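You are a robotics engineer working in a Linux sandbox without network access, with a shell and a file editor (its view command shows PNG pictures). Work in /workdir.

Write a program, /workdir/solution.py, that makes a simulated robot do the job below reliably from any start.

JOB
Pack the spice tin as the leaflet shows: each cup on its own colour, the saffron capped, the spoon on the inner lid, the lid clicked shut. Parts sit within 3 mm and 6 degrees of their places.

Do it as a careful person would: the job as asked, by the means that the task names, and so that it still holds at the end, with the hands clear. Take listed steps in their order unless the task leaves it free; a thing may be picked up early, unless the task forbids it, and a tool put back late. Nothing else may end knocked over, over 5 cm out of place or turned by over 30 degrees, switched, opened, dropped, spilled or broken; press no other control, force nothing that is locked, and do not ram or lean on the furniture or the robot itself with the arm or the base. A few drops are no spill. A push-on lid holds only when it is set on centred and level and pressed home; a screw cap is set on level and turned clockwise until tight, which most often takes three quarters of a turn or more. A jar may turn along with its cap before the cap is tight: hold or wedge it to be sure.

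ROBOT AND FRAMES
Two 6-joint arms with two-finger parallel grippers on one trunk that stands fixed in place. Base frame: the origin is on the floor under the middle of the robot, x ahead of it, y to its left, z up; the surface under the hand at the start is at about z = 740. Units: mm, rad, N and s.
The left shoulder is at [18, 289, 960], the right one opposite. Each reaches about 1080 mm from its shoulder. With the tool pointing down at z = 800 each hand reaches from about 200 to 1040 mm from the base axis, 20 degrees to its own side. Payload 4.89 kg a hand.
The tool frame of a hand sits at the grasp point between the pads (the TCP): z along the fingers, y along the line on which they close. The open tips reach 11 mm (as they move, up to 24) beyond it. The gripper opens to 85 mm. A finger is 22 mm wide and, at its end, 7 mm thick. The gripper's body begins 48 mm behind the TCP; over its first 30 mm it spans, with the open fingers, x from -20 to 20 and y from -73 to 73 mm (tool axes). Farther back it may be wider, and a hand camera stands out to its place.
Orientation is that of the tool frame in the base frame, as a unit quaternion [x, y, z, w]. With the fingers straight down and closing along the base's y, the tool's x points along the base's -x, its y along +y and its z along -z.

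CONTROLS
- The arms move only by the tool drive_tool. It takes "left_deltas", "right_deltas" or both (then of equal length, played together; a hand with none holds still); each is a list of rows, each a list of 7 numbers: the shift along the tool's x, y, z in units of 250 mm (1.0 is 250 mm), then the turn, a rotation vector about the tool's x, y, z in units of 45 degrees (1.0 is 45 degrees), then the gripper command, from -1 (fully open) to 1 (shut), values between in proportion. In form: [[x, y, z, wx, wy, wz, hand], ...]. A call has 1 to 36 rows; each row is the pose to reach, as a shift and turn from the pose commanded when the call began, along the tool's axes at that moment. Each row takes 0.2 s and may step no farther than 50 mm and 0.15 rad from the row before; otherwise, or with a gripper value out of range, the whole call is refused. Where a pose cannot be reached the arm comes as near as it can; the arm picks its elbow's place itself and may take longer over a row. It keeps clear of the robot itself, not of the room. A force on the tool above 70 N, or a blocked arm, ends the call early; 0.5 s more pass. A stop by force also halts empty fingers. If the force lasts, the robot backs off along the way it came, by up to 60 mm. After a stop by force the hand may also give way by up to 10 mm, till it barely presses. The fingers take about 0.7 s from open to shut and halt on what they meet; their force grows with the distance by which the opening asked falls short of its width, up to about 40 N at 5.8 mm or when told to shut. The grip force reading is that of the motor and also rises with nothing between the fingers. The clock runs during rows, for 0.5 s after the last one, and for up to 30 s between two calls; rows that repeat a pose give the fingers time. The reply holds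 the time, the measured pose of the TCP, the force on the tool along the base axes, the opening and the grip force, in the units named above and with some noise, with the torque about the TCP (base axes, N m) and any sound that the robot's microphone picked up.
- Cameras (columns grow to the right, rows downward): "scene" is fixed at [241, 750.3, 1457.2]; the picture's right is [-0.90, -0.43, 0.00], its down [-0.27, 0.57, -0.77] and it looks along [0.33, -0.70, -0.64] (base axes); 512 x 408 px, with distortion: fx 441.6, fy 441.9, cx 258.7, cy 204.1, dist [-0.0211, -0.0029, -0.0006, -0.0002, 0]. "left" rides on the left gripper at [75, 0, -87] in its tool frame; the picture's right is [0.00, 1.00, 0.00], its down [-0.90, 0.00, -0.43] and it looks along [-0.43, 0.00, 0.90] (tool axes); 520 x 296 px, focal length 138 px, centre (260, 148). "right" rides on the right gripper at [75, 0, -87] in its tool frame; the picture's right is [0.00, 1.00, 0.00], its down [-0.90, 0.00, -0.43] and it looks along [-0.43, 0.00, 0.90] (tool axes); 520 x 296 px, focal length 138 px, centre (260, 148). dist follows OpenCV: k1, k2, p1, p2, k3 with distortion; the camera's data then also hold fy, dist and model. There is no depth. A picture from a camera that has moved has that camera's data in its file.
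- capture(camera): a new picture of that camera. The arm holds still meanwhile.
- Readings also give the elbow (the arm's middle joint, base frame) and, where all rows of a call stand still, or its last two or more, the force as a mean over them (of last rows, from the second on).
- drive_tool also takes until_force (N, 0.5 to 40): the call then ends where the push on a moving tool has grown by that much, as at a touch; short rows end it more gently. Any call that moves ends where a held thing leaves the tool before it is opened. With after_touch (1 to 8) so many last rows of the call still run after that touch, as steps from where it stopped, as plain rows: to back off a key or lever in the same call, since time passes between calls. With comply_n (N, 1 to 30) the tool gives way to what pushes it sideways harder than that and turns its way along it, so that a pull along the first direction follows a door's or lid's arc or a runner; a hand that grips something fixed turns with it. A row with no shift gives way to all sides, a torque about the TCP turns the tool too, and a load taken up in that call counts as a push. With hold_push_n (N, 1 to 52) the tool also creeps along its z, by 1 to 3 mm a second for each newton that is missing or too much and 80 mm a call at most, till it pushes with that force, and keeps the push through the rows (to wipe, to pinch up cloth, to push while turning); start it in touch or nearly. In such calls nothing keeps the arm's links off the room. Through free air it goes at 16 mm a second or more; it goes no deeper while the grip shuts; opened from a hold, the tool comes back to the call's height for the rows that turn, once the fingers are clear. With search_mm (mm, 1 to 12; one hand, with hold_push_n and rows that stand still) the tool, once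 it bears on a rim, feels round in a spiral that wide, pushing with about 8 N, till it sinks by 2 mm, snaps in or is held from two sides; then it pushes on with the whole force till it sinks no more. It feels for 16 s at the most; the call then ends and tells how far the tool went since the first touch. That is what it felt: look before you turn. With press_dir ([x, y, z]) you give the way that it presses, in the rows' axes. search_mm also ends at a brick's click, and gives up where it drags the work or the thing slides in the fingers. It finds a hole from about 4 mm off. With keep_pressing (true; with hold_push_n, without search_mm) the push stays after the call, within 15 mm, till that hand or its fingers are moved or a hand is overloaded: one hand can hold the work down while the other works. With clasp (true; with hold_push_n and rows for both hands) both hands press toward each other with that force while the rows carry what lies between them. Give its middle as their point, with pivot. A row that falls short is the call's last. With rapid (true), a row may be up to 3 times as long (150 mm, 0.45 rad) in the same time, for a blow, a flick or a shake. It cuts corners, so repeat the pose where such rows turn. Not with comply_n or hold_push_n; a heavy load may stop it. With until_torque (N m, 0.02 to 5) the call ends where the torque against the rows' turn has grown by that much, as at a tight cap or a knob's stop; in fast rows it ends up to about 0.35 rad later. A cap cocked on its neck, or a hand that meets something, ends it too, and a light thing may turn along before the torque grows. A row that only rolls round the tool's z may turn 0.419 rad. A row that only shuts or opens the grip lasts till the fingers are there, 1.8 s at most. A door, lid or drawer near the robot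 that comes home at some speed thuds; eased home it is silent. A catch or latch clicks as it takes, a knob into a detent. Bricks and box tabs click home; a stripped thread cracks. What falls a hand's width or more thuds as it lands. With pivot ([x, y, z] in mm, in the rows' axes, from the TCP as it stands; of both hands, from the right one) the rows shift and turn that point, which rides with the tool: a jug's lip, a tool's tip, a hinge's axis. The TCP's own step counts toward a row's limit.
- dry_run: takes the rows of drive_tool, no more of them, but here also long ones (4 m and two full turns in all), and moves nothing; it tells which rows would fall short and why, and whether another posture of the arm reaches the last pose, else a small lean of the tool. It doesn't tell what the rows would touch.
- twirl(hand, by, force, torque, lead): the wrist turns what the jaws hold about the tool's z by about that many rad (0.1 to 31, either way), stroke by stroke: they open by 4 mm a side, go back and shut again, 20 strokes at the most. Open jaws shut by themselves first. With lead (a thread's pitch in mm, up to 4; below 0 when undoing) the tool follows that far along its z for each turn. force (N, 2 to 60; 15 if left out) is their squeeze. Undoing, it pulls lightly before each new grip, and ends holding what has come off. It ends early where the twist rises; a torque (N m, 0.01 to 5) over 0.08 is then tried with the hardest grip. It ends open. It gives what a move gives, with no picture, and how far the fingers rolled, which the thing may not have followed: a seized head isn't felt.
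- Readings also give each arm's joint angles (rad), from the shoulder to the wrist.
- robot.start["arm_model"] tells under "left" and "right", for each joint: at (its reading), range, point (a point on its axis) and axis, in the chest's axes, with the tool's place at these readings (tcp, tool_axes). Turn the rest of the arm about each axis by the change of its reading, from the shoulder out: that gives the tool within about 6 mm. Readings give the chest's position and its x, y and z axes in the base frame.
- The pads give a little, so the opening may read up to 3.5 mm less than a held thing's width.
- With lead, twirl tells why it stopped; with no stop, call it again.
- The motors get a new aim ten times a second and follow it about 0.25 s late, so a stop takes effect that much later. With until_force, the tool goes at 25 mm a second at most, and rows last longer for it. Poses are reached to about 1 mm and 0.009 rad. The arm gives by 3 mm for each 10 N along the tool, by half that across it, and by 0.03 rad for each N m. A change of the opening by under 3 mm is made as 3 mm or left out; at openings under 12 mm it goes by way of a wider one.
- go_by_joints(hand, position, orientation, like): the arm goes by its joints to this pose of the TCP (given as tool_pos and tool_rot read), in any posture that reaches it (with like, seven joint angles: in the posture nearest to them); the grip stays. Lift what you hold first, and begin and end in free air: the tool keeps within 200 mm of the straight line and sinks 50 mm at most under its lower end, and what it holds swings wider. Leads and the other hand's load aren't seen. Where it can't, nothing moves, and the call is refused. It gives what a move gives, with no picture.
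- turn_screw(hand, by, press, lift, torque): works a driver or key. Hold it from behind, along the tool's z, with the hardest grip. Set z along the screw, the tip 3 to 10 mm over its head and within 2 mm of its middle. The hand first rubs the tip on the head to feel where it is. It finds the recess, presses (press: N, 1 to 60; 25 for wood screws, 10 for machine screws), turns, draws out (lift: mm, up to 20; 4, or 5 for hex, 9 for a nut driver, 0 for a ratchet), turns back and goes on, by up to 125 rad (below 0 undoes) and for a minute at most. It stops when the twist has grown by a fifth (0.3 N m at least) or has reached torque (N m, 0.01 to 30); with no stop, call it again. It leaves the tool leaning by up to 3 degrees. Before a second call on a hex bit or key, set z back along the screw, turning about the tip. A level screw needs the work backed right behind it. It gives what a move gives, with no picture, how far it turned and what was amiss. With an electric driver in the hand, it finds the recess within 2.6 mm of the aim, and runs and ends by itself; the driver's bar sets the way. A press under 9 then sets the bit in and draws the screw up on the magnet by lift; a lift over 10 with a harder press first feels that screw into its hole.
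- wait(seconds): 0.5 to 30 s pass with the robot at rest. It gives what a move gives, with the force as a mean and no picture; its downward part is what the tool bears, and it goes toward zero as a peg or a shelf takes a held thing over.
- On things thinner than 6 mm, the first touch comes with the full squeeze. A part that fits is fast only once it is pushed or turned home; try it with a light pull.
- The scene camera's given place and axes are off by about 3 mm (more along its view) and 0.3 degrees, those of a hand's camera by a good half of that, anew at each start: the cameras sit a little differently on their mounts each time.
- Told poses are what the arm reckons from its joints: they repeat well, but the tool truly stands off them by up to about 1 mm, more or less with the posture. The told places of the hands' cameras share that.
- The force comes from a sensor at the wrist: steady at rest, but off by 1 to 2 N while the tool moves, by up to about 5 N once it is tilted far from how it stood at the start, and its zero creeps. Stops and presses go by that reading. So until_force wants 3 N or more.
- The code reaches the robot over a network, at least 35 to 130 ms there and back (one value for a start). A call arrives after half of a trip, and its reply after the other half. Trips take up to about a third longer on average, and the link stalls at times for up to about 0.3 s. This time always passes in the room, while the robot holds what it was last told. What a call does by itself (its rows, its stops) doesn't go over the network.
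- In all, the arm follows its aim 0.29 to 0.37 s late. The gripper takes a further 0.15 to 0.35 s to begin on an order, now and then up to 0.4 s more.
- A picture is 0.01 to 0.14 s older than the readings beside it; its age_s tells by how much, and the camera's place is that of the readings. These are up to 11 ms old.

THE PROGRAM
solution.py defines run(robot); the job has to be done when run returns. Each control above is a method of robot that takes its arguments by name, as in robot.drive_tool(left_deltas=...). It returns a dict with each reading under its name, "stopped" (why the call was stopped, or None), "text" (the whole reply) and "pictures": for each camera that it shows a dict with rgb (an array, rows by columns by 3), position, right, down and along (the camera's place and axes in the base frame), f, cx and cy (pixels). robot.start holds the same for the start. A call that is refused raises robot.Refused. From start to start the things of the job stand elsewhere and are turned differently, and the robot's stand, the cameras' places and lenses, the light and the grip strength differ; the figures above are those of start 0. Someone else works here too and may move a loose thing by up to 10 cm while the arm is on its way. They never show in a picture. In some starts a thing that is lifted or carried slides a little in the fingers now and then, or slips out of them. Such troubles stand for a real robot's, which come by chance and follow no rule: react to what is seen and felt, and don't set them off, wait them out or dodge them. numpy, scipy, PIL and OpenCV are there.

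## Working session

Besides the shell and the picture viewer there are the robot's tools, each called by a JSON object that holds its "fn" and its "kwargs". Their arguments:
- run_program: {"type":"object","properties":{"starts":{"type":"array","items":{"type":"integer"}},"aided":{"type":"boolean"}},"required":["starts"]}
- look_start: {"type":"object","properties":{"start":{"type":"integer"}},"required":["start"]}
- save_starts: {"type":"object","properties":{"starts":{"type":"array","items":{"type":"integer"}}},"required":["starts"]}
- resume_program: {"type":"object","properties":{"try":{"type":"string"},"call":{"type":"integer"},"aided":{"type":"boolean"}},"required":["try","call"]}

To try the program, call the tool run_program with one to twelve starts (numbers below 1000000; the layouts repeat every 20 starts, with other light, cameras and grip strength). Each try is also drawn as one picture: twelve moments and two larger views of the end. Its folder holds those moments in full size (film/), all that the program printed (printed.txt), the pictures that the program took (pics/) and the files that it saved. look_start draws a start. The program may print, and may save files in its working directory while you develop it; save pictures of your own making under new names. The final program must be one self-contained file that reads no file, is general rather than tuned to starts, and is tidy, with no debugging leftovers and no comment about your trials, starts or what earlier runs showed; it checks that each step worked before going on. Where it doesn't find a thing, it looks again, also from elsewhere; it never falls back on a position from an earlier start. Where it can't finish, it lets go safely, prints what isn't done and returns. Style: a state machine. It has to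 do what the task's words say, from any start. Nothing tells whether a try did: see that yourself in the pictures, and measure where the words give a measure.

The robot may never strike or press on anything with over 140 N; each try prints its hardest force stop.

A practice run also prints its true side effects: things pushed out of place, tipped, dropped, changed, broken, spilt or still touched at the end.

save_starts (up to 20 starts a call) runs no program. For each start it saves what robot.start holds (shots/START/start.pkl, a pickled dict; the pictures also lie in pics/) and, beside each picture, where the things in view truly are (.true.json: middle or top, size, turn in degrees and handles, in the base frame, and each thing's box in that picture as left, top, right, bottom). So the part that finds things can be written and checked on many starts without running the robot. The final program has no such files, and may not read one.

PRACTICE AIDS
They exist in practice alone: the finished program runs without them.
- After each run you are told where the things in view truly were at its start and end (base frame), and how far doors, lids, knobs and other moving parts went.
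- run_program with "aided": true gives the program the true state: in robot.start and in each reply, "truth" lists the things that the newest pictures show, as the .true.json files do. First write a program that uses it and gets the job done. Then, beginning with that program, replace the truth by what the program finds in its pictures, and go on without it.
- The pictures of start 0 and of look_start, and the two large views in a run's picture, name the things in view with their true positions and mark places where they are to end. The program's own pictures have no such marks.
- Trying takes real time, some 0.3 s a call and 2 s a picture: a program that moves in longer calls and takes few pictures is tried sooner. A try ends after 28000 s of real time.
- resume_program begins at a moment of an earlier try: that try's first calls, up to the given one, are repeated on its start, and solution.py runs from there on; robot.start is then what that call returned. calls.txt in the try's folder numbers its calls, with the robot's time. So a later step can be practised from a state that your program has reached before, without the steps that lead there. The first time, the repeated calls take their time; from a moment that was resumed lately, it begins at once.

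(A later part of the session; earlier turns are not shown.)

```bash
cd /workdir && cat src/p2z_fallen.py src/p3_hand.py
```

```text
# ------------------------------------------------------------------ parts that have fallen

# The edges of the empty tin, from the middle of its rim.
TIN_EDGES = np.concatenate(
    [circle(r, z - TIN_TOP, 700) for r, z in ((100, TIN_TOP), (97, TIN_TOP), (96, TIN_LEDGE), (97, TIN_FLOOR))]
    + [circle(r, z - TIN_TOP, 200, seat) for seat in SEATS.values()
       for r, z in ((26.3, SEAT_TOP), (25, TIN_FLOOR + 1), (27.5, TIN_FLOOR))])
# The radii and heights of the edges inside the parts' outlines.
INNER_CIRCLES = {CUP: ((23, -8),), INNER_LID: ((20, 0), (17.5, 0), (20, 12), (17.5, 12)), LID: ((15, 22.5),)}


def leaning_axes(tilts):
    """Axes evenly spread over cones with these tilts."""
    return [turn(toward(a) * np.radians(tilt)) @ UP for tilt in tilts
            for a in np.linspace(0, 360, max(1, round(2 * np.pi * tilt / tilts[1])), endpoint=False)]


def find_fallen_lid(views, name, middle):
    """Finds a lid that may lie at any height and lean on things near middle, or None."""
    shape = PARTS[name][0]
    span = np.arange(-120, 121, 3.0)
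    heights = np.arange(TABLE - 8, TIN_TOP + 40, 4.0) + shape.height
    grid = np.stack(np.meshgrid(middle[0] + span, middle[1] + span, heights, indexing="ij"), -1)
    places = grid.reshape(-1, 3)
    # The knob or ring changes least with the tilt, so it is looked for first.
    knob = shape.edge[~shape.steel]
    lift = knob[0, 0, 2]
    knob = placed(knob[::2], -lift * UP, np.eye(3))
    rough = np.max([joint_support(views, placed(knob, 0, turn(lean_of(axis))), places + lift * UP)
                    for axis in leaning_axes((0, 24))], 0)
    peaks = np.flatnonzero(rough == maximum_filter(rough.reshape(grid.shape[:3]), 5).ravel())
    axes = leaning_axes(np.arange(0, 46, 4))
    offers = []
    for at in places[peaks[np.argsort(-rough[peaks])[:40]]]:
        poses = [Pose(at + lift * (UP - axis), axis) for axis in axes]
        curves = np.array([placed(shape.edge, pose.at, pose.axes) for pose in poses])
        pose = poses[np.argmax(sum(np.prod(view.support(curves), 0) for view in views))]
        pose = fit_part(views, shape, pose, on_wood=False)
        code = part_colour(views, shape, pose)
        if code is not None:
            # Only views from several sides tell a height, so the best one is left out.
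            curves = placed(shape.edge, pose.at, pose.axes)
            support = [np.prod(view.support(curves)) * (steepness(view, pose.at) > 0) for view in views]
            pose.score = np.mean(np.sort(support)[:-1]) - 0.015 * colour_misfit(code, name)
            offers.append(pose)
    return max((pose for pose in offers if pose.score > 0.3), key=lambda pose: pose.score, default=None)


def drum_outline(view, shape, middles, axes, count):
    """What a view shows of a part's two rims and its sides; a tangent is as long as its piece of the outline."""
    radius, half = shape.radius, shape.height / 2
    ray = view.at.astype(middles.dtype) - middles
    along = (ray * axes).sum(1, keepdims=True)
    side = ray - along * axes
    distance = np.linalg.norm(side, axis=1, keepdims=True) + 1e-6
    w = np.where(along < 0, -axes, axes)[:, None]
    u = (side / distance)[:, None]
    v = np.cross(w, u)
    # The far rim shows only along the side that faces the camera; the near one all round, if its end is seen.
    facing = np.arccos(np.minimum(radius / distance, 1))[..., None]
    near = np.where(np.abs(along[..., None]) > half, np.pi, facing)

    def spread(n):
        return ((np.arange(n, dtype=middles.dtype) + 0.5) * 2 / n - 1)[:, None]

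    pieces = []
    for angle, n, z in ((near, 4 * count, half), (facing, 2 * count, -half)):
        c, s = np.cos(angle * spread(n)), np.sin(angle * spread(n))
        pieces.append((z * w + radius * (c * u + s * v), 2 * radius * angle / n * (c * v - s * u)))
    for angle in (facing, -facing):
        pieces.append((radius * (np.cos(angle) * u + np.sin(angle) * v) + half * spread(count) * w,
                       np.repeat(2 * half / count * w * (facing > 0), count, 1)))
    return np.concatenate([np.stack([middles[:, None] + points, tangents], 2) for points, tangents in pieces], 1)


def drum_support(views, shape, middles, axes, count):
    """The views' mean support for a part with these middles and axes."""
    middles, axes = middles.astype(np.float32), axes.astype(np.float32)
    total = weight = 0.0
    for view in views:
        support, seen = view.support(drum_outline(view, shape, middles, axes, count), by_length=True)
        worth = seen * np.minimum(3 * steepness(view, middles), 1)
        total, weight = total + worth * support, weight + worth
    return total / np.maximum(weight, 0.75 * len(views))


def could_rest(shape, middles, axes, tin, others):
    """Whether a part with these middles and axes would neither hover nor lie inside something."""
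    half, upright = shape.height / 2, np.minimum(np.abs(axes[:, 2]), 1)
    core, span = min(shape.radius, half) - 4, np.hypot(shape.radius, half)
    foot = middles[:, 2] - half * upright - shape.radius * np.sqrt(1 - upright ** 2)
    out = apart(middles.T, tin.at)
    free = foot > np.where(out < TIN_RADIUS, TIN_FLOOR, TABLE) - 3
    free &= (np.abs(out - TIN_RADIUS + 2) > core + 2) | (middles[:, 2] > TIN_TOP)
    ground = np.where(out < TIN_RADIUS + span, TIN_TOP, BOARD)
    for other, pose in others:
        offset = middles - middle_of(other, pose)
        along = offset @ pose.axis
        across = np.linalg.norm(offset - np.outer(along, pose.axis), axis=1)
        clearance = np.hypot(np.maximum(np.abs(along) - other.height / 2, 0), np.maximum(across - other.radius, 0))
        # Only the cap takes another part in.
        free &= (clearance > core) | (shape is CAP and other is CUP) & (along > 0)
        ground = np.maximum(ground, (clearance < span) * hull_of(other, pose)[:, 2].max())
    return free & (foot < ground + 4)


def settled(shape, middle, axis, tin):
    """A part that very nearly stands or lies flat on the board does so exactly."""
    for flat, height in ((UP, shape.height / 2), (unit(axis * (1, 1, 0)), shape.radius)):
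        if abs(axis @ flat) > 0.975 and abs(middle[2] - BOARD - height) < 4 and apart(middle, tin.at) > TIN_RADIUS:
            return at_height(middle, BOARD + height), flat
    return middle, axis


def known_edges(view, tin, others):
    curves = [placed(TIN_EDGES, tin.at, tin.axes)]
    for shape, pose in others:
        middle = middle_of(shape, pose)
        curves.append(drum_outline(view, shape, middle[None], pose.axis[None], 2 * int(shape.radius))[0])
        curves += [placed(circle(r, z, 200), pose.at, pose.axes) for r, z in INNER_CIRCLES.get(shape, ())]
    return np.concatenate(curves)


def hollowness(views, shape, at, axis):
    """Over 0 if the end of a part that faces along axis shows an inner wall, under 0 if it is plain."""
    evidence = 0.0
    for view, depth in product(views, (9, 12, 15)):
        inside = placed(circle(shape.radius - 2, -depth, 64), at, turn(lean_of(axis)))
        ray = view.at - inside[:, 0]
        through = inside[:, 0] + ray * (depth / np.maximum(ray @ axis, 1e-3))[:, None]
        shown = np.linalg.norm(through - at, axis=1) < shape.radius - 4
        if shown.any():
            support, seen = view.support(inside[shown])
            evidence += shown.mean() * seen * (support - 0.17)
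    return evidence


def shows_foot(view, pose):
    """Whether what is taken for the top of a cup is its plain steel foot."""
    code = colour_code(view, placed(CUP.patch, pose.at, pose.axes)[:, 0])
    return (code is not None and colour_misfit(code, "cap") < 8
            and hollowness([view], CUP, pose.at, pose.axis) < -0.08)


def find_fallen(views, name, middle, tin, others):
    """The likeliest pose, any way up, of a small part near middle. others are the known (shape, pose) round it."""
    shape = PARTS[name][0]
    new = [view.without(known_edges(view, tin, others)) for view in views]

    def rate(some_views, middles, axes, count):
        values, possible = np.full(len(middles), -1.0), could_rest(shape, middles, axes, tin, others)
        if possible.any():
            values[possible] = drum_support(some_views, shape, middles[possible], axes[possible], count)
        return values

    span, heights = np.arange(-120, 121, 6.0), np.arange(TABLE, TIN_TOP + 8, 6.0) + shape.height / 2 + 4
    middles = np.stack(np.meshgrid(middle[0] + span, middle[1] + span, heights), -1).reshape(-1, 3)
    axes = np.array(leaning_axes((0, 23, 46, 68)) + [toward(a) for a in range(0, 180, 22)])
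    coarse = [view.blurred(2.0) for view in new]
    values = np.array([rate(coarse, middles, np.tile(axis, (len(middles), 1)), 2) for axis in axes])
    axes, values = axes[values.argmax(0)], values.max(0)
    # Ever fewer of the best poses are varied by ever less, on ever sharper pictures.
    random = np.random.default_rng(0)
    for number, step, blur, count in ((1200, 2.5, 1.5, 3), (600, 2, 1, 3), (300, 1.5, 0.1, 4),
                                      (100, 0.8, 0.1, 6), (50, 0.4, 0.1, 8)):
        best = np.argsort(-values)[:number]
        middles, axes, values = middles[best], axes[best], np.full(number, -1.0)
        sharper = [view.blurred(blur) for view in new]
        for _ in range(50):
            tried = middles + random.normal(0, step, middles.shape), unit(axes + random.normal(0, step / 22, axes.shape))
            gained = rate(sharper, *tried, count)
            better = gained > values
            middles[better], axes[better], values[better] = tried[0][better], tried[1][better], gained[better]
    values = np.minimum(values + 0.1, rate(views, middles, axes, 8))
    if values.max() < 0.35:
        return None
    middle, axis = settled(shape, middles[values.argmax()], axes[values.argmax()], tin)
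    ends = [Pose(middle + way * shape.height / 2, way, score=values.max()) for way in (axis, -axis)]
    ends.sort(key=lambda end: hollowness(views, shape, end.at, end.axis))
    pose = ends[0] if shape is CAP else ends[1]
    return pose if shape is not SPOON or aim_handle(views, pose) > 0.4 else None
# ------------------------------------------------------------------ the hands

WIDE = 85.0         # the gripper's full opening
REACH = 906.0       # how far from its base axis an arm works with the fingers down
WRIST_RANGE = 165.0
MOST_LEAN = 45.0    # of the tool, close to the board
TOO_FAR_OVER = 80.0  # a part held at this angle to the tool is righted by the other hand


class Trouble(Exception):
    """A step did not work out; the message says how."""


def tool_axes(yaw, lean=(0.0, 0.0, 0.0)):
    """The tool's axes with the fingers down, turned by yaw and then leant by a rotation vector."""
    return turn(lean) @ about_z(yaw) @ FINGERS_DOWN


def backed_off(at, yaw, lean, z):
    """The place, 45 mm or more back along the tool, where open fingers clear what they do upright at height z."""
    along = tool_axes(yaw, lean)[:, 2]
    return at - along * max(45.0, (z + 45 * np.linalg.norm(lean) - at[2]) / max(-along[2], 0.7))


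class Hand:
    """One arm with its gripper and camera; aim, yaw and lean are the pose last commanded."""

    def __init__(self, robot, name):
        self.robot, self.name = robot, name
        self.side = 1 if name == "left" else -1
        self.base = np.array(robot.start["chest position"]) + robot.start["arm_model"][name]["point"][0]
        self.mount = np.zeros(6)
        self.opening, self.yaw = WIDE, 0.0
        self.read(robot.start)
        self.aim_as_measured()

    def read(self, reply):
        self.at = np.array(reply[self.name + "_tool_pos"], float)
        self.axes = Rotation.from_quat(reply[self.name + "_tool_rot"]).as_matrix()
        self.gap = float(reply[self.name + "_finger_gap"])
        self.stopped = reply["stopped"]
        self.clicked = any(row.startswith("heard") and ("snap" in row or "click" in row)
                           for row in reply["text"].splitlines())

    def aim_as_measured(self):
        self.aim = self.at.copy()
        yaw, self.lean = yaw_and_lean(self.axes @ FINGERS_DOWN)
        self.yaw += wrap(yaw - self.yaw)

    def middle_yaw(self, at):
        """The yaw at which the wrist is in the middle of its range there."""
        offset = np.degrees(np.arcsin(min(133 / apart(at, self.base), 1)))
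        return heading_of(at - self.base) + self.side * offset

    def can_turn(self, at, yaw):
        return abs(yaw - self.middle_yaw(at)) < WRIST_RANGE

    def reaches(self, at):
        return 250 < apart(at, self.base) < REACH

    def within_reach(self, at):
        """The nearest place that the hand reaches."""
        out = (at - self.base) * (1, 1, 0)
        length = np.linalg.norm(out)
        return at + out * (np.clip(length, 260, REACH) / length - 1)

    def path(self, at, yaw, lean, step):
        """The poses (place, yaw, lean) on the straight way to one, at most step mm and a row's turn apart."""
        start = np.array([*self.aim, self.yaw, *self.lean])
        end = np.array([*(self.aim if at is None else at), self.yaw if yaw is None else yaw,
                        *(self.lean if lean is None else lean)], float)
        way = end - start
        angle = np.radians(abs(way[3])) + np.linalg.norm(way[4:])
        count = max(1, int(np.ceil(max(np.linalg.norm(way[:3]) / step, angle / 0.135))))
        return [(x[:3], x[3], x[4:]) for x in np.linspace(start, end, count + 1)[1:]]

    def deltas(self, poses):
        axes = tool_axes(self.yaw, self.lean)
        grip = float(np.clip(1 - 2 * self.opening / WIDE, -1, 1))
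        rows, before = [], np.zeros(3)
        for at, yaw, lean in poses:
            rotvec = Rotation.from_matrix(axes.T @ tool_axes(yaw, lean)).as_rotvec()
            # Past half a turn, the rotation goes on the same way round.
            if np.linalg.norm(rotvec - before) > np.pi:
                rotvec -= 2 * np.pi * unit(rotvec)
            rows.append([*((at - self.aim) @ axes / 250).tolist(), *(rotvec * 4 / np.pi).tolist(), grip])
            before = rotvec
        return {self.name + "_deltas": rows}

    def could_approach(self, at, yaw, lean):
        """Whether the arm can come to this pose along the tool."""
        back = backed_off(at, yaw, lean, self.aim[2])
        poses = self.path(back, yaw, lean, 45.0)[::-3][::-1] + [(p, yaw, lean) for p in np.linspace(back, at, 12)]
        return self.name + " hand would fall short" not in self.robot.dry_run(**self.deltas(poses))

    def drive(self, poses, **options):
        """Runs one call through these poses; tells whether it ran to its end."""
        self.read(self.robot.drive_tool(**self.deltas(poses), **options))
        self.aim, self.yaw, self.lean = poses[-1]
        if np.abs(self.axes - tool_axes(self.yaw, self.lean)).max() > 0.02:
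            self.aim_as_measured()
        elif self.stopped or np.linalg.norm(self.at - self.aim) > 1.2:
            self.aim = self.at.copy()
        return not self.stopped

    def move(self, at=None, yaw=None, lean=None, step=45.0, **options):
        """Moves straight to a pose, step mm a row; tells whether it got there unstopped."""
        path = self.path(at, yaw, lean, step)
        path += path[-1:] * (not options)
        return all(self.drive(path[i:i + 36], **options) for i in range(0, len(path), 36))

    def go(self, at=None, yaw=None, lean=None, step=45.0, within=5.0):
        """Moves through free air and corrects until the tool is within so many mm of the place."""
        at = self.aim if at is None else at
        target = at
        for _ in range(3):
            if not self.move(target, yaw, lean, step):
                raise Trouble(f"the {self.name} hand was stopped: {self.stopped}")
            if np.linalg.norm(self.at - at) <= within:
                return
            target = self.aim + 0.7 * (at - self.at)
        if np.linalg.norm(self.at - at) > 5:
            raise Trouble(f"the {self.name} hand does not reach its aim")

    def rise(self, z, step=45.0):
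        if self.aim[2] < z - 1:
            self.go(at_height(self.aim, z), step=step)

    def withdraw(self, z):
        """Backs off along the tool to this height, or by 45 mm at least."""
        self.go(backed_off(self.aim, self.yaw, self.lean, z))

    def travel(self, at, yaw, over, step=45.0):
        """Goes to an upright pose by a way on which the TCP stays at the height over or higher."""
        self.rise(over, step)
        self.go(at_height(at, max(at[2], over)), yaw, np.zeros(3), step)
        if at[2] < over - 1:
            self.go(at, step=step)

    def feel(self, at, step, force):
        """Moves until a touch; tells whether there was one."""
        return not self.move(at, step=step, until_force=force)

    def press(self, force, rows=8):
        self.drive([(self.aim, self.yaw, self.lean)] * rows, hold_push_n=force)
        self.aim = self.at.copy()

    def set_opening(self, opening, **options):
        self.opening = opening
        self.drive([(self.aim, self.yaw, self.lean)] * (10 if options else 1), **options)

    def look(self):
        return View(self.robot.capture(camera=self.name)["pictures"][self.name], self.gap, self.mount)

    def look_around(self, at, over, turns=(-110, 0, 110), stand_off=0.0):
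        """Pictures from above a place, with the camera on different sides of it."""
        yaws = [self.middle_yaw(at) + a for a in turns]
        if abs(yaws[-1] - self.yaw) < abs(yaws[0] - self.yaw):
            yaws.reverse()
        views = []
        for yaw in yaws:
            self.travel(self.within_reach(at - stand_off * toward(yaw)), yaw, at[2] if views else over)
            views.append(self.look())
        return views

    def look_from_four_sides(self, at, over, heading):
        """Flatter pictures of a place, two of which look along this heading."""
        turns = wrap(heading - self.middle_yaw(at) - 45, 90) + np.array([-135, -45, 45, 135])
        return self.look_around(at, over, np.clip(turns, -150, 150), stand_off=35.0)


# ------------------------------------------------------------------ grips

class Hold(Enum):
    FROM_TOP = auto()       # the tool along the part's axis
    ACROSS = auto()         # the pads on its sides, the tool at any angle to its axis
    BY_ENDS = auto()        # the pads on its top and its foot


@dataclass(frozen=True)
class Grip:
    hold: Hold
    width: float            # of the part between the pads
    openings: tuple         # to come down with
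    release: float
    heights: tuple          # of the TCP over the part's top edge (FROM_TOP) or middle, the firmest first
    spins: tuple = tuple(range(0, 360, 10))     # of the pads about the part's axis
    along: float = 0.0      # how far out on the handle


BESIDE_HANDLE = (-30, -15, 0, 15, 30, 150, 165, 180, 195, 210)
# The first grip of a shape puts it into its place; later ones serve to stand it on the board.
GRIPS = {
    CUP: [Grip(Hold.FROM_TOP, 48.0, (68.0, 61.0, 55.0, 53.0), 54.0, (1.3, 7.0, 12.0)),
          Grip(Hold.ACROSS, 48.0, (68.0, 61.0, 55.0), 62.0, (9.0, 15.0)),
          Grip(Hold.BY_ENDS, 40.0, (60.0, 53.0, 48.0), 52.0, (14.0, 22.0, 30.0))],
    CAP: [Grip(Hold.FROM_TOP, 53.3, (70.0, 64.0, 59.0), 64.0, (10.0, 13.0)),
          Grip(Hold.ACROSS, 53.3, (70.0, 64.0, 60.0), 66.0, (11.0, 16.2)),
          Grip(Hold.BY_ENDS, 12.5, (30.0, 23.0), 26.0, (20.0, 28.0, 36.0))],
    INNER_LID: [Grip(Hold.FROM_TOP, 40.6, (62.0,), 52.0, (24.0,))],
    SPOON: [Grip(Hold.FROM_TOP, 10.0, (26.0, 20.0), 20.0, (16.5,), (0, 180), along=35.0),
            Grip(Hold.FROM_TOP, 32.0, (48.0, 42.0), 44.0, (11.0, 15.0), BESIDE_HANDLE),
            Grip(Hold.ACROSS, 32.0, (50.0, 42.0), 44.0, (17.0, 22.0), BESIDE_HANDLE),
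            Grip(Hold.BY_ENDS, 19.5, (38.0, 30.0), 32.0, (19.0, 25.0))],
    LID: [Grip(Hold.FROM_TOP, 29.5, (52.0,), 46.0, (30.0,))],
}


def bulk(shape, pose):
    """Upright tubes (x, y, inner radius, outer radius, top) that enclose a part."""
    middle, rims = middle_of(shape, pose), hull_of(shape, pose)[:48]
    tubes = [(middle, apart(rims.T, middle).max(), rims[:, 2].max())]
    if shape.crown:
        tubes.append((pose.at, GRIPS[shape][0].width / 2, pose.at[2] + shape.crown))
    if shape is SPOON:
        tubes += [(at, 9.0, at[2] + 3) for at in pose.at + np.outer((26, 38, 50), pose.axes[:, 0])]
    return [(at[0], at[1], -np.inf, radius, top) for at, radius, top in tubes]


def tin_bulk(tin):
    x, y = tin.at[:2]
    return [(x, y, TIN_RADIUS - 5, TIN_RADIUS, TIN_TOP), (x, y, -np.inf, TIN_RADIUS, SEAT_TOP - 3)]


def top_of(tubes):
    return max(tube[4] for tube in tubes)


def gripper_points(gap):
    """Points on the outside of the gripper, in the tool frame."""
    inner, tip = gap / 2, tip_reach(gap)
    half = [(x, inner + y, tip - up) for x in (-11, 0, 11)
            for y, up in ((0, 0), (7, 0), (8, 20), (9, 34), (17, 38))]
    half += [(x, y, z) for x in (-20, 0, 20) for y, z in ((inner * 0.6 + 48, -45), (40, -48), (73, -60))]
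    half += [(x, 25, -68) for x in (55, 95)]
    return np.array(half + [(x, -y, z) for x, y, z in half], float)


@dataclass
class Obstacles:
    board: Pose
    tubes: list

    def room_for(self, shape, pose):
        """The least level distance between a part and the tubes."""
        a, b = np.array(bulk(shape, pose))[:, None], np.array(self.tubes)
        return float((np.hypot(a[..., 0] - b[:, 0], a[..., 1] - b[:, 1]) - a[..., 3] - b[:, 3]).min())

    def room_for_gripper(self, at, axes, gaps):
        """The least room that the gripper has on its way along its axis to this pose."""
        points = np.concatenate([gripper_points(gap) - (0, 0, back) for gap in gaps for back in (0, 15, 30, 45)])
        points = at + points @ axes.T
        x, y, inner, outer, top = np.array(self.tubes).T[:, :, None]
        r = np.hypot(points[:, 0] - x, points[:, 1] - y)
        room = np.maximum(np.maximum(r - outer, inner - r), points[:, 2] - top).min()
        # The heights of the board and the table are known better than those of the parts.
        over_board = np.maximum(4 * (points[:, 2] - BOARD), -board_margin(self.board, points)).min()
        return float(min(room, over_board, 4 * (points[:, 2].min() - TABLE)))


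@dataclass
class Approach:
    grip: Grip
    at: np.ndarray
    yaw: float
    lean: np.ndarray
    opening: float


def grip_poses(shape, pose, grip):
    """The places, heights and axes of the tool with which this grip takes a part."""
    if grip.hold is Hold.FROM_TOP:
        for height, spin in product(grip.heights, grip.spins):
            yield pose.at + pose.axes @ (grip.along, 0, height), height, pose.axes @ tool_axes(spin)
        return
    closings = [pose.axes @ toward(spin + 90) for spin in grip.spins]
    for y in closings if grip.hold is Hold.ACROSS else (pose.axis, -pose.axis):
        for height, pitch in product(grip.heights, (0, -15, 15, -30, 30)):
            z = turn(y * np.radians(pitch)) @ unit(y * y[2] - UP)
            yield middle_of(shape, pose) - height * z, height, np.stack([np.cross(y, z), y, z], 1)


def awkwardness(grip, axes, pose):
    """What speaks against taking a part with these tool axes, in mm of room."""
    yaw, lean = yaw_and_lean(axes @ FINGERS_DOWN)
    if grip.hold is Hold.FROM_TOP:
        # A tilt along the pads stays in the grip, so it is better met by the tool's pitch.
        return 0.004 * abs(yaw) + 0.05 * abs(np.degrees(lean @ toward(yaw + 90)))
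    to_camera, _, to_tips = pose.axis @ axes
    swing = np.degrees(np.arccos(np.clip(-to_tips, -1, 1)))
    # The camera must keep clear of the other hand, or else of the board.
    camera_in_way = max(to_camera if swing > TOO_FAR_OVER else -to_camera, 0)
    return (0.004 * abs(yaw) + 0.08 * np.degrees(np.linalg.norm(lean))
            + 3 * camera_in_way + 3 * (MOST_LEAN < swing < TOO_FAR_OVER + 3))


def plan_grip(hand, shape, pose, obstacles):
    """The best way to take a part, or Trouble if there is none."""
    options = []
    for rank, grip in enumerate(GRIPS[shape]):
        for at, height, axes in grip_poses(shape, pose, grip):
            if -axes[2, 2] < np.cos(np.radians(MOST_LEAN)):
                continue
            yaw, lean = yaw_and_lean(axes @ FINGERS_DOWN)
            cost = 4 * rank + 0.5 * (height - grip.heights[0]) + awkwardness(grip, axes, pose)
            for opening in grip.openings if hand.can_turn(at, yaw) else ():
                room = obstacles.room_for_gripper(at, axes, (opening, grip.width))
                if room > 0.5:
                    value = min(room, (opening - grip.width) / 2, 8) + 0.1 * min(room, 15) - cost
                    options.append((value, Approach(grip, at, yaw, lean, opening)))
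    way = first_feasible(hand, [way for _, way in sorted(options, key=lambda option: -option[0])])
    if way is None:
        raise Trouble("the fingers have no room beside it")
    return way


def first_feasible(hand, ways):
    """The first of these approaches that the arm can make; none is tried that is much like a failed one."""
    failed = []
    for way in ways:
        if all(np.linalg.norm(way.lean - other.lean) > 0.08 or abs(way.yaw - other.yaw) > 50 for other in failed):
            if np.linalg.norm(way.lean) < 0.05 or hand.could_approach(way.at, way.yaw, way.lean):
                return way
            failed.append(way)
    return None


class Load:
    """A held part: the middle of its top edge and its axes, in the tool frame."""

    def __init__(self, shape, grip, at, axes, view):
        """view shows the part just gripped; later pictures are compared with it."""
        self.shape, self.grip, self.at, self.axes = shape, grip, at, axes
        self.edge, self.steel = all_edges(shape, on_wood=shape in (INNER_LID, LID))
        # How far it may pitch: the pads hold a wall upright, but not a knob or a handle.
        self.play = {CUP: 0.003, CAP: 0.003, SPOON: 0.1}.get(shape, 0.03)
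        self.first_look = self.fit(view, np.zeros(5), [2, 0.7, 2, 0.01, min(self.play, 0.03)])[0]

    def moved(self, x):
        """Its place and axes when shifted, rolled about the tool's x and pitched between the pads."""
        pivot = UP * self.at[2]
        swing = turn([x[3], x[4], 0])
        return pivot + swing @ (self.at - pivot) + x[:3], swing @ self.axes

    def curves(self, x, view):
        at, axes = self.moved(x)
        return placed(self.edge, view.tool_at + view.tool_axes @ at, view.tool_axes @ axes)

    def fit(self, view, start, spread):
        x = fit_edges([view], self.curves, self.steel, start, spread)
        return x, float(view.support(self.curves(x, view))[0])

    def follow(self, view):
        """Takes note if the picture shows that the part has slid in the fingers."""
        pitches = np.radians(range(-24, 25, 3) if self.shape is SPOON else [0])
        # A picture hardly tells a small slide along the pads from one towards the tips, which is the likelier.
        sideways = [dx for dx in range(-18, 19) if not 0 < abs(dx) < 3]
        slides = np.array([(dx, 0, dz, 0, pitch) for dx, dz, pitch in product(sideways, range(18), pitches)])
        support = view.support(np.array([self.curves(self.first_look + x, view) for x in slides]))[0]
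        start = slides[np.argmax(support - np.abs(slides) @ (0.012, 0, 0.003, 0, 0.15))]
        x, support = self.fit(view, self.first_look + start, [0.05, 0.3, 3, 0.005, self.play])
        slide = x - self.first_look
        if support > 0.3 and np.linalg.norm(slide / (1.2, np.inf, 2.0, np.inf, 0.05)) > 1:
            self.at, self.axes = self.moved(slide * (1, 0, 1, 0, 1))

    def swap_ends(self):
        self.at, self.axes = self.at - self.axes[:, 2] * self.shape.height, self.axes * (1, -1, -1)

    @property
    def swing(self):
        """The angle in degrees between the tool and the part's axis."""
        return self.pose(np.zeros(3), FINGERS_DOWN).tilt

    def hang(self, axes=FINGERS_DOWN):
        """How far the part reaches below the TCP."""
        return -hull_of(self.shape, self.pose(np.zeros(3), axes))[:, 2].min()

    def pose(self, at, axes):
        """The part's pose with the tool at this place and with these axes."""
        own = axes @ self.axes
        return Pose(at + axes @ self.at, own[:, 2], yaw_and_lean(own)[0])

    def tool_pose(self, at, yaw):
        """The place, yaw and lean of the tool that hold the part upright at a place."""
        lean = -lean_of(tool_axes(yaw) @ self.axes[:, 2])
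        return at - tool_axes(yaw, lean) @ self.at, yaw, lean

    def way_down(self, spot, yaw):
        """The approach that sets the part on a spot, as nearly upright as the tool can lean."""
        lean = self.tool_pose(spot, yaw)[2]
        lean = unit(lean) * min(np.linalg.norm(lean), np.radians(MOST_LEAN))
        axes = tool_axes(yaw, lean)
        middle = middle_of(self.shape, self.pose(np.zeros(3), axes))
        return Approach(self.grip, spot - at_height(middle, -self.hang(axes)), yaw, lean, self.grip.release)

    def hide_in(self, view):
        view.hide(hull_of(self.shape, self.pose(view.tool_at, view.tool_axes)))
```

```bash
cd /workdir && sed -n 1,290p src/p4_job.py
```

```text
# ------------------------------------------------------------------ the job

ORDER = ("saffron", "cap", "cinnamon", "cardamom", "pepper", "ginger", "turmeric", "sugar",
         "inner lid", "spoon", "lid")
BENEATH = {"cap": "saffron", "spoon": "inner lid"}
# For each shape: the height of its top edge when home, and how far above that it can first catch.
HOME = {
    CUP: (TIN_FLOOR + CUP.height, 16.0),
    CAP: (TIN_FLOOR + CUP.height + 2.5, 11.0),
    INNER_LID: (TIN_LEDGE + INNER_LID.height, 9.0),
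    SPOON: (TIN_LEDGE + 3 + SPOON.height, 14.0),
    LID: (TIN_TOP + 20.0, 13.0),
}
TRIES = 10  # for each part


class State(Enum):
    FIND_TIN = auto()
    SURVEY = auto()
    CHOOSE = auto()
    LOCATE = auto()
    PICK = auto()
    LIFT = auto()
    CARRY = auto()
    SEAT = auto()
    VERIFY = auto()
    HAND_OVER = auto()
    SET_DOWN = auto()
    RECOVER = auto()
    FINISH = auto()
    END = auto()


class Packer:
    """The state machine; each state is the method of its name and returns the next state."""

    def __init__(self, robot):
        self.robot = robot
        self.hands = [Hand(robot, "left"), Hand(robot, "right")]
        self.hand = self.hands[0]
        self.tin = self.board = None
        self.turned = False     # whether the tin may have been turned since it was measured
        self.loose = {}         # where the parts lie that are not packed yet
        self.packed = {}        # the places of the others, in the tin's frame
        self.clicked = set()    # the lids that were heard to click
        self.upset = set()      # the parts that may lie any way up
        self.name = "tin"       # what is being worked on
        self.load = None
        self.failures = Counter()

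    def run(self):
        state = State.FIND_TIN
        while state is not State.END:
            try:
                state = getattr(self, state.name.lower())()
            except (Trouble, self.robot.Refused) as trouble:
                print(f"{self.name}: {trouble}")
                self.failures[self.name] += 1
                state = State.END if state is State.FINISH else State.RECOVER
            # Before giving up, a few more tries go into setting down what is held.
            if state is not State.END and self.failures[self.name] > TRIES + 2 * self.holding():
                state = State.FINISH
        missing = [name for name in ORDER if name not in self.packed]
        print("Not done: " + ", ".join(missing) if missing else "The tin is packed and shut.")

    # -------------------------------------------------------------- what is where

    @property
    def shape(self):
        return PARTS[self.name][0]

    def goal(self, name):
        """The pose of a part when it is home."""
        offset = self.tin.axes @ self.packed.get(BENEATH.get(name), SEATS.get(name, np.zeros(3)))
        # Seen from the tin's label, the spoon's handle points to the right.
        return Pose(at_height(self.tin.at + offset, HOME[PARTS[name][0]][0]), UP, self.tin.yaw - 90)

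    def others(self):
        """The shapes and poses of all known parts but the one being worked on."""
        poses = {**self.loose, **{name: Pose(self.tin.at + self.tin.axes @ at, UP, self.goal(name).yaw)
                                  for name, at in self.packed.items()}}
        return [(PARTS[name][0], pose) for name, pose in poses.items() if name != self.name]

    def obstacles(self):
        return Obstacles(self.board, tin_bulk(self.tin) + [tube for part in self.others() for tube in bulk(*part)])

    def free_height(self):
        """The TCP height at which the hand, with what it holds, passes over everything."""
        top = top_of(self.obstacles().tubes) if self.tin else TIN_TOP
        if self.load:
            return top + 18 + self.load.hang()
        if self.name in self.loose:
            top = max(top, top_of(bulk(self.shape, self.loose[self.name])))
        return top + 42

    def astray(self, pose=None):
        """Whether the part is believed not to stand on the board or the table."""
        pose = pose or self.loose[self.name]
        return apart(pose.at, self.tin.at) < TIN_RADIUS + self.shape.radius - 12 or off_stance(self.shape, pose) > 3

    def seen_home(self, name, views):
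        """The part's pose if these views from above show it in its place, else None."""
        shape, goal = PARTS[name][0], self.goal(name)
        pose = fit_part(views, RING if shape is INNER_LID else shape, goal, on_wood=shape is LID)
        sits = (pose.score > 0.15 and apart(pose.at, goal.at) < 4 and pose.tilt < (15 if shape is SPOON else 8)
                and abs(pose.at[2] - goal.at[2]) < 0.4 * HOME[shape][1])
        if shape is SPOON:
            sits = sits and abs(wrap(pose.yaw - goal.yaw)) < 4 and pose.score > 0.45
        return pose if sits and (shape not in (CAP, LID) or name in self.clicked) else None

    def tick_off(self, pose):
        self.packed[self.name] = (pose.at - self.tin.at) @ self.tin.axes
        del self.loose[self.name]
        return State.CHOOSE

    def holding(self):
        return self.load is not None and abs(self.hand.gap - self.load.grip.width) <= 3

    def check_grip(self):
        if not self.holding():
            raise Trouble("it has slipped from the fingers")

    # -------------------------------------------------------------- moves that several states make

    def use(self, hand):
        """Makes this the working hand and takes the other one out of its way."""
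        for other in self.hands:
            if other is not hand:
                self.park(other)
        self.hand = hand

    def park(self, hand):
        place = np.array([400.0, 480.0 * hand.side, 980.0])
        if np.linalg.norm(hand.aim - place) > 10:
            hand.opening = WIDE
            hand.travel(place, 0.0, self.free_height() + 60)

    def measure_tin(self):
        """Measures the tin anew from straight above it, also if it has been moved; gives the views."""
        for _ in range(5):
            over = self.free_height()
            views = self.hand.look_around(at_height(self.tin.at, over), over)
            for view in views if self.load else ():
                self.load.hide_in(view)
            start = Pose(search_rims(views, self.tin.at, 120, 1)[0], UP, self.tin.yaw)
            self.turned |= apart(start.at, self.tin.at) > 5
            seats_show = "inner lid" not in self.packed
            tin = fit_tin(views, start, self.packed if self.turned and seats_show else None)
            centred = apart(tin.at, self.tin.at) < 15
            if tin.score > 0.35:
                self.tin = tin
                if centred and self.turned and not seats_show:
                    self.read_label()
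                elif centred:
                    self.turned = False
                    return views
        raise Trouble("the tin is not to be seen where it was")

    def read_label(self):
        """Looks at the tin's front to tell how it is turned."""
        over = self.free_height()
        for heading in self.tin.yaw + np.array([0, 25, -25]):
            self.hand.travel(at_height(self.tin.at - 125 * toward(heading), over), heading, over)
            yaw = yaw_by_label(self.hand.look(), self.tin)
            if yaw is not None:
                self.tin.yaw, self.turned = yaw, False
                return

    def grasp(self, hand, way, pose, **options):
        """Goes the last way to a part by touch and shuts on it; gives what is then held."""
        if hand.feel(way.at, 4.0, 5.0):
            raise Trouble("the fingers met something on their way to it")
        hand.go(way.at, within=0.6)
        hand.set_opening(0.0, **options)
        if abs(hand.gap - way.grip.width) > 3:
            raise Trouble("the fingers did not shut on it")
        # The pads centre the part between them.
        at = (pose.at - hand.at) @ hand.axes
        at[1] -= (middle_of(self.shape, pose) - hand.at) @ hand.axes[:, 1]
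        return Load(self.shape, way.grip, at, tool_axes(way.yaw, way.lean).T @ pose.axes, hand.look())

    def let_go(self, pose):
        hand = self.hand
        hand.set_opening(self.load.grip.release)
        self.load, self.loose[self.name] = None, pose
        hand.withdraw(self.free_height())
        hand.set_opening(WIDE)

    # -------------------------------------------------------------- states

    def find_tin(self):
        """Looks for the tin, then lets each hand measure it and with it its own camera's mount."""
        left, right = self.hands
        for hand, x, y in ((left, 560, 10), (left, 480, 200), (right, 480, -200), (right, 640, -60),
                           (left, 620, 330), (right, 620, -330), (left, 400, 40)):
            self.use(hand)
            hand.travel(np.array([x, y, 980.0]), 0.0, 980)
            self.tin = find_empty_tin(hand.look(), hand.at + (60, 0, 0))
            if self.tin and self.calibrate(hand) and self.calibrate(right if hand is left else left):
                return State.SURVEY
        self.tin = None
        self.failures[self.name] += TRIES // 2
        raise Trouble("it is not to be seen")

    def calibrate(self, hand):
        self.use(hand)
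        hand.mount = np.zeros(6)
        over = self.free_height()
        for _ in range(3):
            hand.travel(at_height(self.tin.at - (40, 0, 0), over + 50), 0.0, over)
            views = [hand.look()]
            self.tin = find_empty_tin(views[0], self.tin.at) or self.tin
            views += hand.look_around(at_height(self.tin.at, over), over, (-120, 0, 120))
            tin, mount = calibrate(views, self.tin)
            if tin.score > 0.35 and min(seat_misfit(view, tin) for view in views) < 4:
                self.tin, hand.mount = tin, mount
                return True
        return False

    def survey(self):
        """Looks over the whole board for the parts that are not packed yet, each time from other places."""
        failures = self.failures[self.name]
        middle = self.tin.at + 40 * toward(100 * failures) * (failures > 0)
        views = []
        for hand in sorted(self.hands, key=lambda hand: hand is not self.hand):
            self.use(hand)
            for x, y in ((55, 125), (-85, 125), (-85, 370), (55, 370)):
                hand.travel(hand.within_reach(at_height(middle + (x, y * hand.side, 0), 920)), 0.0, 920)
                views.append(hand.look())
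        self.board = self.board or find_board(views, self.tin)
        wanted = [name for name in ORDER if name not in self.packed]
        self.loose = find_parts(views, wanted, self.board.at[:2] - (20, 0), BOARD_HALF + (70, 130),
                                [(self.tin.at, TIN_RADIUS)])
        return State.CHOOSE

    def choose(self):
        """Takes the leaflet's next part, and the hand that best reaches both it and its place."""
        self.name = next((name for name in ORDER if name not in self.packed), None)
        if self.name is None:
            return State.FINISH
        if self.name not in self.loose or not any(hand.reaches(self.loose[self.name].at) for hand in self.hands):
            # What does not stand on the board may lie in the tin or on its side; each try begins elsewhere.
            aside = (0, 270, -270)[self.failures[self.name] % 3]
            self.loose[self.name] = Pose(self.tin.at + (0, aside, self.shape.height + 14), UP)
        place, goal = self.loose[self.name].at, self.goal(self.name).at

        def strain(hand):
            stretch = max(apart(place, hand.base), apart(goal, hand.base)) - 25 * (hand is self.hand)
            return not hand.reaches(place), not hand.reaches(goal), stretch

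        self.use(min(self.hands, key=strain))
        # A held lid hides the tin, so it is measured beforehand.
        if (self.shape.crown or self.failures[self.name]) and not self.astray():
            views = self.measure_tin()
            if self.name == "lid" and not self.seen_home("spoon", views):
                self.loose["spoon"] = self.goal("spoon")
                del self.packed["spoon"]
                raise Trouble("the spoon is no longer in its place")
        return State.LOCATE

    def locate(self):
        """Measures the part from above, where it is believed to lie or else round about."""
        shape, start = self.shape, self.loose[self.name]
        around = [Pose(start.at + 140 * toward(a), start.axis) for a in range(0, 360, 60)]
        for guess in [start] + [pose for pose in around if board_margin(self.board, pose.at) > -20]:
            for _ in range(4):
                self.loose[self.name] = guess
                views = self.look_at(guess)
                pose = self.spot(views, guess)
                if pose is None:
                    break
                self.loose[self.name] = pose
                if not self.hand.reaches(pose.at):
                    raise Trouble("this hand does not reach it")
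                if np.linalg.norm(middle_of(shape, pose) - middle_of(shape, guess)) < 15:
                    return self.identify(views, pose)
                guess = pose
        del self.loose[self.name]
        raise Trouble("it is not where it was seen")

    def look_at(self, pose):
        hand, over = self.hand, self.free_height()
        at = at_height(middle_of(self.shape, pose), max(BOARD + 85, top_of(bulk(self.shape, pose)) + 45))
        if self.name in self.upset and not self.shape.crown:
            return hand.look_from_four_sides(at, over, heading_of(pose.axis))
        return hand.look_around(at, over)

    def spot(self, views, guess):
        """The part's pose near a guess, or None; the loose parts round it are measured anew too."""
        shape = self.shape
```

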